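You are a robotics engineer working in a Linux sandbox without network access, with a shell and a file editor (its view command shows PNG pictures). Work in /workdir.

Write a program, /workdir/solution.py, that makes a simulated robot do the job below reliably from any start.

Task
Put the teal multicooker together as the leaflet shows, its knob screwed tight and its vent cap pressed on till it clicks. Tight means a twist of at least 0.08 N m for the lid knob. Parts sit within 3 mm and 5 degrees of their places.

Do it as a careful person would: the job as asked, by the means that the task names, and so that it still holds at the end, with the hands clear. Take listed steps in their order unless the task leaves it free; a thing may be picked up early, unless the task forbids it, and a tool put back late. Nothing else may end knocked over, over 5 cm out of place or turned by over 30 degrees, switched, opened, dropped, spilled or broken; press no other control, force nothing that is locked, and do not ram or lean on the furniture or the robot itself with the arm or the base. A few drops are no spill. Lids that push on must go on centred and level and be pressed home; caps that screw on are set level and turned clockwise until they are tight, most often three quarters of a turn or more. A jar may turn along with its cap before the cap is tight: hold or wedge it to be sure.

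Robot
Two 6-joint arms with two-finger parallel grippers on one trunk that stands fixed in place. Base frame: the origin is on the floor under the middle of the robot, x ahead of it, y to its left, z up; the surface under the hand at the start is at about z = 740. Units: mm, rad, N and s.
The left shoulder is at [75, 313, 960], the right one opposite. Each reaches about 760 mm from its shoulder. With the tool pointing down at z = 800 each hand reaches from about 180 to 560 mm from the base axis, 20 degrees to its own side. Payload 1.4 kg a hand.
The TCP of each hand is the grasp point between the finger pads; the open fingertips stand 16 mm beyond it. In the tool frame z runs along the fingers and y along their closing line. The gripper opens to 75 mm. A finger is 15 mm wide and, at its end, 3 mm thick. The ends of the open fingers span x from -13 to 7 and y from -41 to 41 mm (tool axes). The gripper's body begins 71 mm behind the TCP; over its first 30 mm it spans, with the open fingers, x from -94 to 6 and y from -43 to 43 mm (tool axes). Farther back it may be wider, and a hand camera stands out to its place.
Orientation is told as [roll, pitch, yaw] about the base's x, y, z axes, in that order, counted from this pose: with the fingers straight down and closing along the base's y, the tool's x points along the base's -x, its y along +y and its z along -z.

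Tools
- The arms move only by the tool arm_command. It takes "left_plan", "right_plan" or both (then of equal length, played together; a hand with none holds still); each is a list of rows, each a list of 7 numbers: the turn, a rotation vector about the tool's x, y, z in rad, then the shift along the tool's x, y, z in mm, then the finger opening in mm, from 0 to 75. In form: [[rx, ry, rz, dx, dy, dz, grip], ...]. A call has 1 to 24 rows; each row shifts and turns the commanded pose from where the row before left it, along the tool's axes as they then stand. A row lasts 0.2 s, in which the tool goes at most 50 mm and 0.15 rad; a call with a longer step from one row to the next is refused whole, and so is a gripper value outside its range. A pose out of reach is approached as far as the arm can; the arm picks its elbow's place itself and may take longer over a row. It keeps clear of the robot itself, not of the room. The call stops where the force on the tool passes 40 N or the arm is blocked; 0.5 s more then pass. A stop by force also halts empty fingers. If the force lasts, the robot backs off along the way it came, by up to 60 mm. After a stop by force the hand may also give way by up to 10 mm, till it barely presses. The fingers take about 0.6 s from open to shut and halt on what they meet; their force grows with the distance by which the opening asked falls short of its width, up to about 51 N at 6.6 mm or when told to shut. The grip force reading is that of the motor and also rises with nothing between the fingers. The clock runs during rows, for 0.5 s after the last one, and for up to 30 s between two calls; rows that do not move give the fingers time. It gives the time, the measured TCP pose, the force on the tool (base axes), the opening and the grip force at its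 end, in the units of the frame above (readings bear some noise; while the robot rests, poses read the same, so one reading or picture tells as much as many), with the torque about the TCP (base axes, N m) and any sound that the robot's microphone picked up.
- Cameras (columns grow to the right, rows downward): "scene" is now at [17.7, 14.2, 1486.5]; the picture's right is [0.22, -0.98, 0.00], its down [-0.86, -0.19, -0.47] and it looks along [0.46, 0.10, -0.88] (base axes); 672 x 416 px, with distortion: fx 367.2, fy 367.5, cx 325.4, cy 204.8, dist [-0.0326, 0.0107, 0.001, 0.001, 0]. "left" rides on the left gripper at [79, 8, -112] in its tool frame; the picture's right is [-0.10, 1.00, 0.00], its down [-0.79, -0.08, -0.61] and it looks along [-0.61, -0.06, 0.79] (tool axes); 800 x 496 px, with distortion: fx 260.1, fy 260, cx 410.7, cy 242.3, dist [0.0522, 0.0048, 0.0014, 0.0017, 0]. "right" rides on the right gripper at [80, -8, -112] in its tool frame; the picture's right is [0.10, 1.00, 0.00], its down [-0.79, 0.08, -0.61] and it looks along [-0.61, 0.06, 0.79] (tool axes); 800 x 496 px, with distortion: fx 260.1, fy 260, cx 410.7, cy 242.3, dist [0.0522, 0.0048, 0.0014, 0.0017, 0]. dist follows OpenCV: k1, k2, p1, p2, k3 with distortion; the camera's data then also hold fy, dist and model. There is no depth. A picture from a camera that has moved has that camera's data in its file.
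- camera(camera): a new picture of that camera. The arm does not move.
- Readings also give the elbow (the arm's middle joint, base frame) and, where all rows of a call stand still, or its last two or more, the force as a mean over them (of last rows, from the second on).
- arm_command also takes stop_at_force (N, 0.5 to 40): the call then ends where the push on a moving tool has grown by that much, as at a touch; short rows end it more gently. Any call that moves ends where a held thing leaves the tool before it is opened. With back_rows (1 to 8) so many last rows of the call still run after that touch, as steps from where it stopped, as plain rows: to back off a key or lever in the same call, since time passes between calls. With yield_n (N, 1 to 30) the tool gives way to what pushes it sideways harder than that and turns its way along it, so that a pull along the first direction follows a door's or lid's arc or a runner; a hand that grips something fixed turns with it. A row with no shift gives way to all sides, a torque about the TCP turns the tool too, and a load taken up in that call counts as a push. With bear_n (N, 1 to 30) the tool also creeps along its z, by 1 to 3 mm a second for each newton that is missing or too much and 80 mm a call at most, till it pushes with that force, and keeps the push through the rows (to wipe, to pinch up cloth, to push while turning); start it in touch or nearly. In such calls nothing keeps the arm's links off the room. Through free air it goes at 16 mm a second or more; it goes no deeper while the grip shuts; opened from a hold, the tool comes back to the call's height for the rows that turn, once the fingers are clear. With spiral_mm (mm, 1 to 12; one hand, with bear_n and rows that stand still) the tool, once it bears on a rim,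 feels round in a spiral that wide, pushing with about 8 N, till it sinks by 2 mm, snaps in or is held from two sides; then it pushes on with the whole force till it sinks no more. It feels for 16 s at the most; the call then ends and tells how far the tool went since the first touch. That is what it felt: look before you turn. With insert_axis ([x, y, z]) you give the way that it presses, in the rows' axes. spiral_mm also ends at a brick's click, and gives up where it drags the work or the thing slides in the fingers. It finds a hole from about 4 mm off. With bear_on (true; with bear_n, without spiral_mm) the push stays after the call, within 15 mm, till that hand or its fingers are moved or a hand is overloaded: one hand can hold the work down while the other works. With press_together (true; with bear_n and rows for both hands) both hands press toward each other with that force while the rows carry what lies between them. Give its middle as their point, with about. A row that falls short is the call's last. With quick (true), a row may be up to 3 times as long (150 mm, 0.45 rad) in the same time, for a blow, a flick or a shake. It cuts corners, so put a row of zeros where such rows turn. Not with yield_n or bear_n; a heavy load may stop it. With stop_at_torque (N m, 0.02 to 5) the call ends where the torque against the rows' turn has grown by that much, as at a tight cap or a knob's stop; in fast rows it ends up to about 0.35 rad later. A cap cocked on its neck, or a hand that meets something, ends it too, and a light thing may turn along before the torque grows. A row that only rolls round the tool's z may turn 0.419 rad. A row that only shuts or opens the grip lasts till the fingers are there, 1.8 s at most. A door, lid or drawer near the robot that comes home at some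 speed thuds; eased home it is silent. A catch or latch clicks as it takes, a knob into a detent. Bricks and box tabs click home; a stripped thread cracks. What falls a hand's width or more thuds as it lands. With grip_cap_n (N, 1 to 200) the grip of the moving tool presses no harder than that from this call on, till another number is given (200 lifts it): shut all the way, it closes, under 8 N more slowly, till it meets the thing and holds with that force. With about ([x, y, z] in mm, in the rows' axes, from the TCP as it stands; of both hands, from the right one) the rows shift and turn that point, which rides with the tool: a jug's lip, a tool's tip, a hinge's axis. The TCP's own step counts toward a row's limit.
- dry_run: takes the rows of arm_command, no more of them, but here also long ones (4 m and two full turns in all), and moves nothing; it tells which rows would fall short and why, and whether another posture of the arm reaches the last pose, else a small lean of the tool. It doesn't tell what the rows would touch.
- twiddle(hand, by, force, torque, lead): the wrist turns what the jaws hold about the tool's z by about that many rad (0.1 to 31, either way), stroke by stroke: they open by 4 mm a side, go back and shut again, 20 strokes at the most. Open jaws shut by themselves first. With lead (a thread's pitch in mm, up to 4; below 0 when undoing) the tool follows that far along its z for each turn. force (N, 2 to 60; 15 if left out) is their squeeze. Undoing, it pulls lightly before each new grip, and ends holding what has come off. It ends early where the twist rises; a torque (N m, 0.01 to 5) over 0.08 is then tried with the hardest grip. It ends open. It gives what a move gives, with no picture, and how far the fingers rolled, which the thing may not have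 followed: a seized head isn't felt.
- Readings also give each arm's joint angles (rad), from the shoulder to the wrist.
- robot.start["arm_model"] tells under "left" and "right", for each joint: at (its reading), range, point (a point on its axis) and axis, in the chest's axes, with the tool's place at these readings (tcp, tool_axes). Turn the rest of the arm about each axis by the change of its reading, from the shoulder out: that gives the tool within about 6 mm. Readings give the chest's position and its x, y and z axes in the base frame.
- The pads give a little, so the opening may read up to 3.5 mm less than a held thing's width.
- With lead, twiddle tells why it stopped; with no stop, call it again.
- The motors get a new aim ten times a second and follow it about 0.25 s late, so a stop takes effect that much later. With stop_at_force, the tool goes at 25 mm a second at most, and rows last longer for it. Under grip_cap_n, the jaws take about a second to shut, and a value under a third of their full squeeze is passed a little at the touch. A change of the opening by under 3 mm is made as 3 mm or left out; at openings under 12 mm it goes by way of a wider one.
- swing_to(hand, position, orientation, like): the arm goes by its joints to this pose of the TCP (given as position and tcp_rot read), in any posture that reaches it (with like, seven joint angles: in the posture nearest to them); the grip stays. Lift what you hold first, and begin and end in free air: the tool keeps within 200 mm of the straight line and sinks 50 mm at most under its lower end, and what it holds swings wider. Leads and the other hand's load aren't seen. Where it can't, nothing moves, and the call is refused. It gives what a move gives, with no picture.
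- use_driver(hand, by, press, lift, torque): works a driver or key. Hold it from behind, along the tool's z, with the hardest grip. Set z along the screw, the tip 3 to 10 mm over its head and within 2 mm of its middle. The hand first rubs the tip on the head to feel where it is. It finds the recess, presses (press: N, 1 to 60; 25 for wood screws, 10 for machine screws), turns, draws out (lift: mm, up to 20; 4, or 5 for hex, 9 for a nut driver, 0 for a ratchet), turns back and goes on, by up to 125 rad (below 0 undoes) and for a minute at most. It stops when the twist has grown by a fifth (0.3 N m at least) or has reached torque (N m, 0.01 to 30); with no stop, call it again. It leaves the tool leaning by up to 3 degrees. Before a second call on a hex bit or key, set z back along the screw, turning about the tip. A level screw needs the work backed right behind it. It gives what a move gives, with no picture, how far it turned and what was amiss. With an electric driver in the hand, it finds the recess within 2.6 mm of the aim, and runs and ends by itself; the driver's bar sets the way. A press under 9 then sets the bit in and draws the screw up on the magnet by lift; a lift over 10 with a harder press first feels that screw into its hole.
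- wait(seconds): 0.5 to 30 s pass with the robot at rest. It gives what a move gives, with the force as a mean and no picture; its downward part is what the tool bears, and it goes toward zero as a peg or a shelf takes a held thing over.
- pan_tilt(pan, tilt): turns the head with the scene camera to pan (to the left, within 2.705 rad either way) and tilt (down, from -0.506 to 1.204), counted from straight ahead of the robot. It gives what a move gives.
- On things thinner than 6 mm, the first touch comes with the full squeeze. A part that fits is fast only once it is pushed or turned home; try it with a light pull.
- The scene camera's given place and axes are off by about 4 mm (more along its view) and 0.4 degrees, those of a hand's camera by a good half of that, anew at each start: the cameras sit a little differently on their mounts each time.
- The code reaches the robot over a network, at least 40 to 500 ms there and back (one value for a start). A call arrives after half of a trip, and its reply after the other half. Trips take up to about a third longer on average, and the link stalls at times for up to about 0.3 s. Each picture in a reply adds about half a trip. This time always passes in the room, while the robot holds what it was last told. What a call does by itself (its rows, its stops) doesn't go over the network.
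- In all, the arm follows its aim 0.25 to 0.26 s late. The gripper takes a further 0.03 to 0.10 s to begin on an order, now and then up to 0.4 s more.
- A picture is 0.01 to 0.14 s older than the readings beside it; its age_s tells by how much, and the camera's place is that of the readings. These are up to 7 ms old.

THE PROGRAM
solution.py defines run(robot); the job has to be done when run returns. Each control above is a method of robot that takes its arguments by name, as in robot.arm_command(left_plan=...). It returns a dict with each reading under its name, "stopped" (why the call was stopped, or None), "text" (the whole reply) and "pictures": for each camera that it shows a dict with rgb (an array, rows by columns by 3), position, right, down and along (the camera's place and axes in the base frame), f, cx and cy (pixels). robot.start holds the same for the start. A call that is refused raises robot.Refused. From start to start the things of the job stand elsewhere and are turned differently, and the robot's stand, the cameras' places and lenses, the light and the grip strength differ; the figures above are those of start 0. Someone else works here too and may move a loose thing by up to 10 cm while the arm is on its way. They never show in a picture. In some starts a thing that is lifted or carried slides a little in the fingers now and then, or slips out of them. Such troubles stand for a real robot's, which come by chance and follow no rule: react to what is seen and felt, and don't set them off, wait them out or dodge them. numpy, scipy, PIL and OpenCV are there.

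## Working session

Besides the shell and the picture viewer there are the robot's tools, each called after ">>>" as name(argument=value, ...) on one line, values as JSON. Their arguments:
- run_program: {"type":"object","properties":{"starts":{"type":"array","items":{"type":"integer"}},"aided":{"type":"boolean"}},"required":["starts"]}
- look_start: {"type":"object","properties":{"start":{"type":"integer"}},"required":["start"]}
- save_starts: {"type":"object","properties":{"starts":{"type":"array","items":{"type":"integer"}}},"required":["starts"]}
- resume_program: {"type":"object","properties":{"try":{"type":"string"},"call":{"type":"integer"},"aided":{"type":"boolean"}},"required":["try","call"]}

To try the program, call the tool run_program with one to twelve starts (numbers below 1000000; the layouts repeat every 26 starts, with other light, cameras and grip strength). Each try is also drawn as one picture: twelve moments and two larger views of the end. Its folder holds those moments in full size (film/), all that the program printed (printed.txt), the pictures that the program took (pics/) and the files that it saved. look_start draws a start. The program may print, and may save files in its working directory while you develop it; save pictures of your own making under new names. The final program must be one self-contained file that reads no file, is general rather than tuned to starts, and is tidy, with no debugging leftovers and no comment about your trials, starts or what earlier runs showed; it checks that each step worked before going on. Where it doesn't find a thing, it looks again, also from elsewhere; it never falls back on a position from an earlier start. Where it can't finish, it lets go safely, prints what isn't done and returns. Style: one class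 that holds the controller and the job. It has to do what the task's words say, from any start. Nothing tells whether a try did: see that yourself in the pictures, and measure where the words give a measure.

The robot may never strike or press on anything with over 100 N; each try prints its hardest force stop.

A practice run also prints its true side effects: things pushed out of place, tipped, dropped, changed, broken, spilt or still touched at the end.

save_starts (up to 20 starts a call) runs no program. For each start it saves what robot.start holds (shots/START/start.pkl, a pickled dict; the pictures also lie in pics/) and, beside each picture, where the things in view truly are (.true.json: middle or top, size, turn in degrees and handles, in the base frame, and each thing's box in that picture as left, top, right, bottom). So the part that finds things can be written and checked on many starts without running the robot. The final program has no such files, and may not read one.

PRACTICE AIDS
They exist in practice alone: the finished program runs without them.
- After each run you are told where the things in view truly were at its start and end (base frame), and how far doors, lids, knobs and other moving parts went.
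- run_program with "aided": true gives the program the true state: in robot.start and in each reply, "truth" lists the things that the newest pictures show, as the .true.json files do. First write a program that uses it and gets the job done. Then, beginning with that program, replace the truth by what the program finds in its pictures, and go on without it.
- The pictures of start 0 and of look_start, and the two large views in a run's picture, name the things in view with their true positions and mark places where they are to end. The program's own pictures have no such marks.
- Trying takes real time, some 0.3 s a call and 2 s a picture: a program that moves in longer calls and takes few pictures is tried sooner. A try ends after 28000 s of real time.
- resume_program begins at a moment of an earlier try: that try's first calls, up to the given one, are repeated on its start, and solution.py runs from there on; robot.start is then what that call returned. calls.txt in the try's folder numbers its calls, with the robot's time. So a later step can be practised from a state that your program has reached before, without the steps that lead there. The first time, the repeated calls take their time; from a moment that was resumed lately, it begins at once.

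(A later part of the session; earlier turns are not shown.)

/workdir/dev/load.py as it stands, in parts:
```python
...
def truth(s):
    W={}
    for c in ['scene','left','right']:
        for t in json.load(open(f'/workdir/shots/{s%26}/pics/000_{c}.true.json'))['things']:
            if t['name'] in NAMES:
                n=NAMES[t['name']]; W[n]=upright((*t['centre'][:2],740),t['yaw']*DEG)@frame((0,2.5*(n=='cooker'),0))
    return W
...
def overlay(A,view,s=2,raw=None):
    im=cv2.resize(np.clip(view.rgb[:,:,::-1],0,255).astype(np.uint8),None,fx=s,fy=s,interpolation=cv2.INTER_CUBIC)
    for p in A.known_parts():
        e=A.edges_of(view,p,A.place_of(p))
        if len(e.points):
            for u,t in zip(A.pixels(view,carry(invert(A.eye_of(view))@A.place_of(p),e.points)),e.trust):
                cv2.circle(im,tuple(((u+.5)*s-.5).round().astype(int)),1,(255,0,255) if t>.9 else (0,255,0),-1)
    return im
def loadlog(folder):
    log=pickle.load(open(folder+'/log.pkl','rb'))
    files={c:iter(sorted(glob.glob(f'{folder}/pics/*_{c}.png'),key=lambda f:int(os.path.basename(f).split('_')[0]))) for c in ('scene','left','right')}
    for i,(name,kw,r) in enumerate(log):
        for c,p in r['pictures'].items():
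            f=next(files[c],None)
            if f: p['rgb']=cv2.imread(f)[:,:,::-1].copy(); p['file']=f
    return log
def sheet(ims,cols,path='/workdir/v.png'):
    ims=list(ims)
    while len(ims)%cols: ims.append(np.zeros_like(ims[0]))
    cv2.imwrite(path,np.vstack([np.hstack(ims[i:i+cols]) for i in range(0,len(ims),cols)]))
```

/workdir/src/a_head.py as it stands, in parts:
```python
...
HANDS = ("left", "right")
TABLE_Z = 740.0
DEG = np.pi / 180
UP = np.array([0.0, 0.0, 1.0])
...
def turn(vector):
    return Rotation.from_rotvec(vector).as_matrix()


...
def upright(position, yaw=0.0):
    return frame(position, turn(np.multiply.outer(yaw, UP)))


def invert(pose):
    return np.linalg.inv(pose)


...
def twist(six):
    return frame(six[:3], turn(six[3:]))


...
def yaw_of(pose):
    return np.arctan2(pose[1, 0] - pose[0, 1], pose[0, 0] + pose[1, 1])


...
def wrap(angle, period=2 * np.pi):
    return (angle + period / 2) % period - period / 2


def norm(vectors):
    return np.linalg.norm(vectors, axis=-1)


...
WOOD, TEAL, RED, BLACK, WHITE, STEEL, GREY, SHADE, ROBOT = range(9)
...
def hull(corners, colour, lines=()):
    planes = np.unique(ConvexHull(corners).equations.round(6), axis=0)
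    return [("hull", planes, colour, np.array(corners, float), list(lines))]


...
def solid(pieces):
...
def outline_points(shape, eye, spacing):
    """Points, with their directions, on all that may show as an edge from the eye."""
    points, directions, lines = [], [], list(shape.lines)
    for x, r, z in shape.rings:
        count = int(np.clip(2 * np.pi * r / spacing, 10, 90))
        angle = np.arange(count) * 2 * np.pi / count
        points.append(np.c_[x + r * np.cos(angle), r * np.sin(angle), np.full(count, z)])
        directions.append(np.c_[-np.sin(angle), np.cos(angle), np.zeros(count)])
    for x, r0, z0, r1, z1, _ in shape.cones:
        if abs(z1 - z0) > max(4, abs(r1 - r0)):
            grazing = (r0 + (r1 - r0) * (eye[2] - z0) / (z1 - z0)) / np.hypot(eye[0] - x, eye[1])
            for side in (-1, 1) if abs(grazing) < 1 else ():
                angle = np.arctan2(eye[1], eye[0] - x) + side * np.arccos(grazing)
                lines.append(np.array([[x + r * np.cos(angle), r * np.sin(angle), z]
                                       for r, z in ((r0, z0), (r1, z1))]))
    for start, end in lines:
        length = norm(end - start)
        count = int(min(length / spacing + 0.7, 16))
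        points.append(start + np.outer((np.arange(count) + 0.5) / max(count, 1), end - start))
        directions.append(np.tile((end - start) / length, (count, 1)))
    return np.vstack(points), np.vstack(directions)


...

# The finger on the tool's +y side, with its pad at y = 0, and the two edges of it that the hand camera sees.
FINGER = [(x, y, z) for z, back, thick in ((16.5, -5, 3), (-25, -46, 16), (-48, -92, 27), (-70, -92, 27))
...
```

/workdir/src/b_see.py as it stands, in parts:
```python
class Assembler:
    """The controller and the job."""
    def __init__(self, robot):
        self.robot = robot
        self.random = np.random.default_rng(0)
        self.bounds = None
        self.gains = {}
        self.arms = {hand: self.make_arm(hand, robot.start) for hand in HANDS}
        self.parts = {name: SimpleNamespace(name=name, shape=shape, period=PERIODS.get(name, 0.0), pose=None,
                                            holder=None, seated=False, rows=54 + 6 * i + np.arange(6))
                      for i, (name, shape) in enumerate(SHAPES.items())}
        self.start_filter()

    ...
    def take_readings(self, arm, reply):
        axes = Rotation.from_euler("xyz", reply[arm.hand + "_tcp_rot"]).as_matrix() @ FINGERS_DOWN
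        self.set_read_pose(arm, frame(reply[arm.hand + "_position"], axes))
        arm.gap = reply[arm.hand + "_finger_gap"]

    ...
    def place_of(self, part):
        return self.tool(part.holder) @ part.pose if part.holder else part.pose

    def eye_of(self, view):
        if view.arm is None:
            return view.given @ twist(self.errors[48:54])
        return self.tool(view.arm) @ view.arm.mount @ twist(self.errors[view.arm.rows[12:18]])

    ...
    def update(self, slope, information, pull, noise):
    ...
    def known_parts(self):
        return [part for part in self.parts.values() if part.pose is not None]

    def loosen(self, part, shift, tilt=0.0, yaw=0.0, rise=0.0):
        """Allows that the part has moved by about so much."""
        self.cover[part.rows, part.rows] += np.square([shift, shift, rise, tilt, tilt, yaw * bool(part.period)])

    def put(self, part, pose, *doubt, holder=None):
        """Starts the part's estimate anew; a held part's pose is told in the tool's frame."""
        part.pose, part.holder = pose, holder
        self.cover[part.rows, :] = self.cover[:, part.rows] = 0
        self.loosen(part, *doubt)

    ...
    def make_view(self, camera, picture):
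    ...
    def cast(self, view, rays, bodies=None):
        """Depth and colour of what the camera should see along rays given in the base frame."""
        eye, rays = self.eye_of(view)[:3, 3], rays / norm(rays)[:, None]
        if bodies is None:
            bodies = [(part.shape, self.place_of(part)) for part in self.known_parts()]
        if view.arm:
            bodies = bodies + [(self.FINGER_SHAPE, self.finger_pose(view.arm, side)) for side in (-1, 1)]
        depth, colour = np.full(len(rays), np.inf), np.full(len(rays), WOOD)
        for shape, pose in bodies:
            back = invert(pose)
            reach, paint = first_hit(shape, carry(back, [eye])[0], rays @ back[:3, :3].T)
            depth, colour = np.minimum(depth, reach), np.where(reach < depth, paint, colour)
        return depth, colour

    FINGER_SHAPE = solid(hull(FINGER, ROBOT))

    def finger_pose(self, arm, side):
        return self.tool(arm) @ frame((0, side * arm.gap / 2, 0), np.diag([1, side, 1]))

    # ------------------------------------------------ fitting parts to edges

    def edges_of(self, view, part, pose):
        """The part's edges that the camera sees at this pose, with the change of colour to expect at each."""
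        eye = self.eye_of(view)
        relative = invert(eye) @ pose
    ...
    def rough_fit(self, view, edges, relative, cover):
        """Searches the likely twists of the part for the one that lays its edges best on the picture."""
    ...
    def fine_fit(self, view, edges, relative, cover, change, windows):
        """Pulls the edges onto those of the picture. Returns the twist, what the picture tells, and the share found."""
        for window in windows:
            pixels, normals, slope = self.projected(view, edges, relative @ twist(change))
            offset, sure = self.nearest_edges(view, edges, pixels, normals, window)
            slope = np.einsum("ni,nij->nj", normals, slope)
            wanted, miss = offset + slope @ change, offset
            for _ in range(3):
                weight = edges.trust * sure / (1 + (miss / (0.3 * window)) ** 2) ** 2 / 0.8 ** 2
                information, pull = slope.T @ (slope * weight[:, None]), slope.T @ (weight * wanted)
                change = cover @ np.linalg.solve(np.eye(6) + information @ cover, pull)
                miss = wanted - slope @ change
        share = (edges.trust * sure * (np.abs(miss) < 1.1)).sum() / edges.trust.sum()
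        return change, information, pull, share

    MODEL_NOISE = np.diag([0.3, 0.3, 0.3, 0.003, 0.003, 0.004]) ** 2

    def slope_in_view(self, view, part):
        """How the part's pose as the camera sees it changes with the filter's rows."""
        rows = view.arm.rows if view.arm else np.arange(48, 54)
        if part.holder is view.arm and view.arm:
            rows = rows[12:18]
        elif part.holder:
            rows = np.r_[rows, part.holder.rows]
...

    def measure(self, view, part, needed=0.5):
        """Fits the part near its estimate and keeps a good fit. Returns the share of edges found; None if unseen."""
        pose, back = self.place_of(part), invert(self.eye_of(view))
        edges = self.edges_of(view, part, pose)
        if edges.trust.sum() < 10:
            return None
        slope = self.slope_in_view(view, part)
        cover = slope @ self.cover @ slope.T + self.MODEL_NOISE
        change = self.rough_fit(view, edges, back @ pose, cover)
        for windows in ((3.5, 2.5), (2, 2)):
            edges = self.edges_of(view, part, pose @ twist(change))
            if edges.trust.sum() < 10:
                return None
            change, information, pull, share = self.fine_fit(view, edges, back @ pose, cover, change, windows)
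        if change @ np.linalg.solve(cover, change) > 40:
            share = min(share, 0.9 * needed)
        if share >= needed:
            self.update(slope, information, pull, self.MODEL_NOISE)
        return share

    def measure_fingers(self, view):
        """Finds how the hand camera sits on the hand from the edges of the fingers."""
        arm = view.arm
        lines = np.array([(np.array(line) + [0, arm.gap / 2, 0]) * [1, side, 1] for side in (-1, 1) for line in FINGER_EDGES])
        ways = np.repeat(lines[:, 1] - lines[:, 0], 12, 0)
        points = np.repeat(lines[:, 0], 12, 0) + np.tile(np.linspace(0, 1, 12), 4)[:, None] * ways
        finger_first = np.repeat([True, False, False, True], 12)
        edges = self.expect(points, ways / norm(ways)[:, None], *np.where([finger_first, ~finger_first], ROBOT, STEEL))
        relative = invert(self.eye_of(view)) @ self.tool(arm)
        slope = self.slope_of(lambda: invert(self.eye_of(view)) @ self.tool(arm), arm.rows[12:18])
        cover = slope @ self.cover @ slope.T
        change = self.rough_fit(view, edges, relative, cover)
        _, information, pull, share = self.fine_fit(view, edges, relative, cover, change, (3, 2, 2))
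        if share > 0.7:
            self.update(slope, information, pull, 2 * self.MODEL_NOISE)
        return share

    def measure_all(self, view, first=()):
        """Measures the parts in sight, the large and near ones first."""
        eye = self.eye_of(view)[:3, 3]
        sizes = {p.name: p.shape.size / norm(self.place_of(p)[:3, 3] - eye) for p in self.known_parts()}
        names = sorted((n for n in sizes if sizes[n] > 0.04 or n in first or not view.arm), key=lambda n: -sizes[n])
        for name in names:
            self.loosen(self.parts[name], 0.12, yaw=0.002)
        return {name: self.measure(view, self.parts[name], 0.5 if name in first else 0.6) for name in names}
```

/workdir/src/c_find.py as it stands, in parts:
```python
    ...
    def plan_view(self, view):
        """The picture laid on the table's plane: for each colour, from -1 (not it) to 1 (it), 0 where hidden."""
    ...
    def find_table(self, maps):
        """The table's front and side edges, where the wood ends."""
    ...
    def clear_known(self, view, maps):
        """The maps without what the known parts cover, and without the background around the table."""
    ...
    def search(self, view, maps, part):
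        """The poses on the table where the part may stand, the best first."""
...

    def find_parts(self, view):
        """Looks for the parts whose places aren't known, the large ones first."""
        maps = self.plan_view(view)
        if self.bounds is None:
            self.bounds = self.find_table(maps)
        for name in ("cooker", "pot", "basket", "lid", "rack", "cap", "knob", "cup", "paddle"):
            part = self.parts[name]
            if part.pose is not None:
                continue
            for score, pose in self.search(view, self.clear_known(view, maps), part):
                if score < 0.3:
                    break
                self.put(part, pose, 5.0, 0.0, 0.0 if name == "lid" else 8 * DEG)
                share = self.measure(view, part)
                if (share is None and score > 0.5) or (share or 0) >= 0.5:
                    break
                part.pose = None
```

```bash
cd /workdir && python3 - <<'EOF'
p='/workdir/src/a_head.py'; s=open(p).read()
s=s[:s.index("# The finger on the tool's +y side")]
s+='''# The finger on the tool's +y side, with its pad at y = 0: sections (z, back edge, thickness), the solid
# between them, and the two edges of it that the hand camera sees.
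SECTIONS = [(16.5, -8, 2.6), (-12, -28, 8.5), (-40, -60, 22), (-70, -92, 27)]
FINGER = solid([piece for pair in zip(SECTIONS, SECTIONS[1:]) for piece in hull(
    [(x, y, z) for z, back, thick in pair for x in (7.5, back) for y in (-0.3, thick)], ROBOT)])
FINGER_EDGES = [((6.5, 2.9, 12), (6.5, 7.1, -10)), ((-10.5, 0.4, 12), (-29.7, 0.4, -16))]
'''
s=s.replace('''        count = int(np.clip(2 * np.pi * r / spacing, 10, 90))
        angle = np.arange(count) * 2 * np.pi / count
''','''        count = int(np.clip(2 * np.pi * r / spacing, 10, 90))
        angle = np.arctan2(eye[1], eye[0] - x) + np.arange(count) * 2 * np.pi / count
''')
open(p,'w').write(s)

p='/workdir/src/b_see.py'; s=open(p).read()
s=s.replace("    FINGER_SHAPE = solid(hull(FINGER, ROBOT))\n\n","").replace("self.FINGER_SHAPE","FINGER")
s=s.replace("finger_first = np.repeat([True, False, False, True], 12)","finger_first = np.repeat([False, True, True, False], 12)")
s=s.replace("holder=None, seated=False, rows","holder=None, aimed=False, seated=False, rows")
old=s[s.index("        share = (edges.trust * sure * (np.abs(miss)"):s.index("    MODEL_NOISE")]
s=s.replace(old,'''        found = (edges.trust * sure * (np.abs(miss) < 1.1)).sum()
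        return SimpleNamespace(change=change, information=information, pull=pull, share=found / edges.trust.sum(),
                               support=found - 0.5 * edges.trust.sum())

''')
s=s.replace('"""Pulls the edges onto those of the picture. Returns the twist, what the picture tells, and the share found."""','"""Pulls the edges onto those of the picture: the twist, what the picture tells, and the share found."""')
old=s[s.index("    def measure(self, view, part"):s.index("    def measure_fingers")]
s=s.replace(old,'''    def fit(self, view, part, pose, cover):
        """Fits the part's edges near a pose; None where too little of it is in sight."""
        relative, edges = invert(self.eye_of(view)) @ pose, self.edges_of(view, part, pose)
        if edges.trust.sum() < 10:
            return None
        fit = SimpleNamespace(change=self.rough_fit(view, edges, relative, cover))
        for windows in ((3.5, 2.5), (2, 2)):
            edges = self.edges_of(view, part, pose @ twist(fit.change))
            if edges.trust.sum() < 10:
                return None
            fit = self.fine_fit(view, edges, relative, cover, fit.change, windows)
        fit.pose = pose @ twist(fit.change)
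        if fit.change @ np.linalg.solve(cover, fit.change) > 45:
            fit.share = min(fit.share, 0.4)
        return fit

    def cover_in_view(self, view, part):
        slope = self.slope_in_view(view, part)
        return slope, slope @ self.cover @ slope.T + self.MODEL_NOISE

    def measure(self, view, part, needed=0.55):
        """Fits the part near its estimate and keeps a good fit. Returns the share of edges found; None if unseen."""
        slope, cover = self.cover_in_view(view, part)
        fit = self.fit(view, part, self.place_of(part), cover)
        if fit and fit.share >= needed:
            self.update(slope, fit.information, fit.pull, self.MODEL_NOISE)
        return fit and fit.share

    def measure_yaw(self, view, part):
        """Tries the part at every turn that it may have, and keeps the one that the picture bears out."""
        step = {"cooker": 180, "lid": 6}.get(part.name, 15) * DEG
        doubt = min(step / 2, 8 * DEG)
        if part.name != "lid":
            self.loosen(part, 2.0)
        cover = self.cover_in_view(view, part)[1]
        cover[5, :] = cover[:, 5] = 0
        cover[5, 5] = doubt ** 2
        pose, fits = self.place_of(part), []
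        for yaw in np.arange(0, part.period - 1e-6, step):
            axes = np.kron(np.eye(2), turn(yaw * UP))
            fit = self.fit(view, part, pose @ upright((0, 0, 0), yaw), axes.T @ cover @ axes)
            if fit:
                fits.append((fit.support, fit.share, yaw + fit.change[5]))
        if not fits:
            return
        support, share, yaw = max(fits)
        others = [fit[0] for fit in fits if abs(wrap(fit[2] - yaw, part.period)) > 20 * DEG]
        if share > 0.55 and support > max(others, default=-np.inf) + 2.5:
            axes = np.kron(np.eye(2), turn(yaw * UP))
            part.pose, part.aimed = part.pose @ upright((0, 0, 0), yaw), True
            self.cover[part.rows, :] = axes.T @ self.cover[part.rows, :]
            self.cover[:, part.rows] = self.cover[:, part.rows] @ axes
            self.loosen(part, 0.5, yaw=doubt)
            self.measure(view, part)

''')
s=s.replace('''        _, information, pull, share = self.fine_fit(view, edges, relative, cover, change, (3, 2, 2))
        if share > 0.7:
            self.update(slope, information, pull, 2 * self.MODEL_NOISE)
        return share
''','''        fit = self.fine_fit(view, edges, relative, cover, change, (3, 2, 2))
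        if fit.share > 0.75:
            self.update(slope, fit.information, fit.pull, 2 * self.MODEL_NOISE)
        return fit.share
''')
s=s.replace("0.5 if name in first else 0.6)","0.55 if name in first else 0.65)")
open(p,'w').write(s)

p='/workdir/src/c_find.py'; s=open(p).read()
s=s[:s.index("    def find_parts")]
s+='''    def find_parts(self, view):
        """Looks for the parts whose places aren't known: the large ones first, and of those the surest."""
        maps = self.plan_view(view)
        if self.bounds is None:
            self.bounds = self.find_table(maps)
        for names in (("cooker", "pot", "basket", "lid", "rack"), ("cap", "knob", "cup", "paddle")):
            missing = [self.parts[name] for name in names if self.parts[name].pose is None]
            free = self.clear_known(view, maps) if missing else None
            found = []
            for part in missing:
                cover = np.diag([5, 5, 0, 0, 0, 8 * DEG * bool(part.period)]) ** 2 + self.MODEL_NOISE
                for score, pose in self.search(view, free, part):
                    fit = score > 0.3 and self.fit(view, part, pose, cover)
                    if fit and fit.share > 0.55 and score + fit.share > 1.05:
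                        found.append((score + fit.share, part, fit))
            for _, part, fit in sorted(found, key=lambda entry: -entry[0]):
                if part.pose is None and not self.overlaps(part, fit.pose):
                    self.adopt(view, part, fit)

    def overlaps(self, part, pose):
        """Whether the part could not stand there because of a part that is known."""
        def girth(shape):
            return np.abs(shape.corners[shape.corners[:, 2] < 25, 1]).max()

        return any(norm(other.pose[:2, 3] - pose[:2, 3]) < girth(part.shape) + girth(other.shape) - 8
                   for other in self.known_parts() if not other.holder)

    def adopt(self, view, part, fit):
        """Takes a fit of a part that stands on the table as its new estimate."""
        self.put(part, upright((*fit.pose[:2, 3], TABLE_Z), yaw_of(fit.pose)), 30.0, yaw=10 * DEG * (part.name != "lid"))
        part.aimed = not part.period
        self.update(self.slope_in_view(view, part), fit.information, fit.pull - fit.information @ fit.change,
                    self.MODEL_NOISE)
'''
open(p,'w').write(s)
p='/workdir/src/b_see.py'; s=open(p).read()
s=s.replace('''    def put(self, part, pose, *doubt, holder=None):''','''    def put(self, part, pose, shift, holder=None, **doubt):''').replace("self.loosen(part, *doubt)","self.loosen(part, shift, **doubt)")
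open(p,'w').write(s)
EOF
cat > dev/s1.py <<'EOF'
exec(open('/workdir/dev/load.py').read())
def errs(A,W):
    k=[p for p in A.known_parts()]; m=np.median([p.pose[:2,3]-W[p.name][:2,3] for p in k],0); o=''
    for n,p in A.parts.items():
        if p.pose is None: o+=' |%s -'%n
        else:
            d=norm(p.pose[:2,3]-W[n][:2,3]-m)
            o+=' |%s %.1f'%(n[:3],d)+('!!!' if d>15 else '')+(' %s%d'%('Y' if p.aimed else 'y',wrap(yaw_of(p.pose)-yaw_of(W[n]),p.period)/DEG) if p.period else '')
    return o
def one(f):
    s=int(f.split('start')[1])
    log=loadlog(f); t=time.time(); A=Assembler(SimpleNamespace(start=log[0][2])); W=truth(s); o=''; ims=[]
    for h in HANDS: A.measure_fingers(A.make_view(h,log[0][2]['pictures'][h]))
    for name,kw,r in log[1:]:
        if 'left_position' in r:
            for a in A.arms.values(): A.take_readings(a,r)
        if name=='camera':
            c=kw['camera']; v=A.make_view(c,r['pictures'][c])
            if c=='scene': A.find_parts(v); o+='%2d %4.1fs '%(s,time.time()-t)+str([int(x) for x in vars(A.bounds).values()])+errs(A,W)
            else:
                A.measure_fingers(v); sh=A.measure_all(v); A.find_parts(v)
                for n in sh:
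                    if sh[n] and not A.parts[n].aimed: A.measure_yaw(v,A.parts[n])
                if len(sys.argv)<5: o+='\n   '+c+' '+' '.join('%s %.2f'%(n[:3],x) for n,x in sh.items() if x)
                ims.append(overlay(A,v,1))
    o+='\n   %4.1fs'%(time.time()-t)+errs(A,W)
    sheet(ims,2,f'/tmp/s{s}.png')
    return o
if __name__=='__main__':
    from multiprocessing import Pool
    for o in Pool(2).map(one,sys.argv[1:]): print(o)
EOF
python3 dev/s1.py runs/010_start{0..11}
```

```text
 0  2.2s [272, -430, 620] |coo 2.6 y0 |pot 1.3 |rac 2.4 |bas 1.2 |lid 2.4 y-1 |cap - |kno 2.2 |cup 5.2 y0 |pad 8.3 y-64
    4.5s |coo 0.6 Y0 |pot 0.9 |rac 2.8 |bas 0.8 |lid 1.4 y-1 |cap - |kno 1.4 |cup 2.3 Y-2 |pad 3.6 Y0
 1  1.5s [307, -337, 302] |coo 0.8 y-1 |pot - |rac 0.5 |basket - |lid 1.0 y16 |cap 1.0 |knob - |cup - |paddle -
   10.9s |coo 1.1 Y0 |pot - |rac 0.4 |basket - |lid 1.1 y16 |cap 0.4 |knob - |cup - |paddle -
 2  2.9s [260, -430, 615] |coo 2.7 y0 |pot 5.1 |rac 4.0 |bas 4.3 |lid 1.3 y15 |cap 2.0 |kno 2.4 |cup 3.1 y4 |pad 4.5 y-66
    6.0s |coo 1.0 Y0 |pot 2.4 |rac 3.1 |bas 4.7 |lid 2.4 Y0 |cap 2.2 |kno 2.3 |cup 4.5 Y-5 |pad 4.4 Y-18
 3  2.1s [310, -400, 527] |coo 1.5 y0 |pot 7.4 |rac 0.6 |bas 1.7 |lid 2.5 y-175 |cap 2.1 |kno 3.0 |cup 5.9 y-7 |pad 10.1 y-15
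    4.7s |coo 0.8 Y0 |pot 4.3 |rac 3.4 |bas 1.1 |lid 0.3 Y0 |cap 1.8 |kno 1.4 |cup 2.2 Y2 |pad 5.4 Y0
 4  2.0s [262, -422, 612] |coo 3.3 y0 |pot 2.1 |rac 4.0 |bas 1.4 |lid 0.2 y-96 |cap 1.8 |kno 2.8 |cup - |paddle -
    7.6s |coo 3.3 y0 |pot 2.1 |rac 4.0 |bas 1.4 |lid 0.2 y-96 |cap 1.8 |kno 2.8 |cup - |paddle -
 5  2.1s [220, -570, 475] |coo 1.2 y0 |pot 3.3 |rac 1.7 |bas 1.2 |lid 1.6 y42 |cap 1.3 |knob - |cup 1.1 y-2 |pad 0.5 y1
    5.2s |coo 2.5 Y-1 |pot 5.1 |rac 0.9 |bas 1.9 |lid 1.0 Y0 |cap 3.1 |kno 1.5 |cup 2.2 Y2 |pad 2.3 Y9
 6  2.1s [212, -522, 520] |coo 3.2 y0 |pot 4.5 |rac 0.3 |bas 3.5 |lid 2.3 y128 |cap 2.1 |kno 2.5 |cup 5.8 y12 |pad 3.6 y-10
    5.3s |coo 0.6 Y0 |pot 1.7 |rac 2.3 |bas 5.4 |lid 2.9 y128 |cap 0.6 |kno 1.1 |cup 2.9 Y4 |pad 1.5 y-10
 7  1.7s [207, -352, 522] |coo 1.9 y0 |pot 1.3 |rac 1.0 |bas 1.1 |lid 1.5 y-27 |cap 1.4 |kno 0.6 |cup 2.4 y-10 |pad 3.3 y0
    3.7s |coo 2.1 Y0 |pot 0.4 |rac 3.1 |bas 0.1 |lid 1.7 Y0 |cap 3.7 |kno 1.2 |cup 0.3 Y0 |pad 1.3 Y2
 8  2.3s [267, -337, 617] |coo 2.9 y0 |pot 2.0 |rac 0.0 |bas 0.0 |lid 1.2 y93 |cap 2.1 |kno 0.7 |cup 2.6 y4 |pad 3.4 y-77
    4.2s |coo 1.1 Y0 |pot 2.9 |rac 0.4 |bas 0.4 |lid 0.0 y93 |cap 1.5 |kno 1.2 |cup 1.8 Y-6 |pad 1.9 y-80
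 9  1.9s [217, -430, 600] |coo 1.9 y0 |pot 1.6 |rac 3.7 |bas 5.2 |lid 1.3 y-92 |cap 1.2 |kno 1.4 |cup 2.1 y-6 |pad 3.5 y0
    4.2s |coo 1.8 Y0 |pot 0.9 |rac 2.7 |bas 2.9 |lid 1.0 y-92 |cap 0.7 |kno 0.8 |cup 1.5 Y-16 |pad 1.2 Y3
10  2.7s [265, -432, 615] |coo 2.1 y0 |pot 2.1 |rac 1.3 |bas 0.8 |lid 1.0 y97 |cap 1.3 |kno 2.1 |cup - |paddle -
    8.7s |coo 2.1 Y0 |pot 1.6 |rac 1.7 |bas 1.0 |lid 0.1 Y-2 |cap 0.2 |kno 1.1 |cup - |pad 0.6 y0
11  2.6s [217, -430, 620] |coo 2.8 y0 |pot 4.3 |rac 5.5 |bas 0.0 |lid 1.4 y158 |cap 0.9 |kno 0.3 |cup 1.8 y-7 |pad 3.2 y-1
    5.2s |coo 1.7 Y0 |pot 1.4 |rac 4.0 |bas 1.3 |lid 2.3 Y0 |cap 1.1 |kno 1.5 |cup 0.6 y-7 |pad 0.5 Y-1
```

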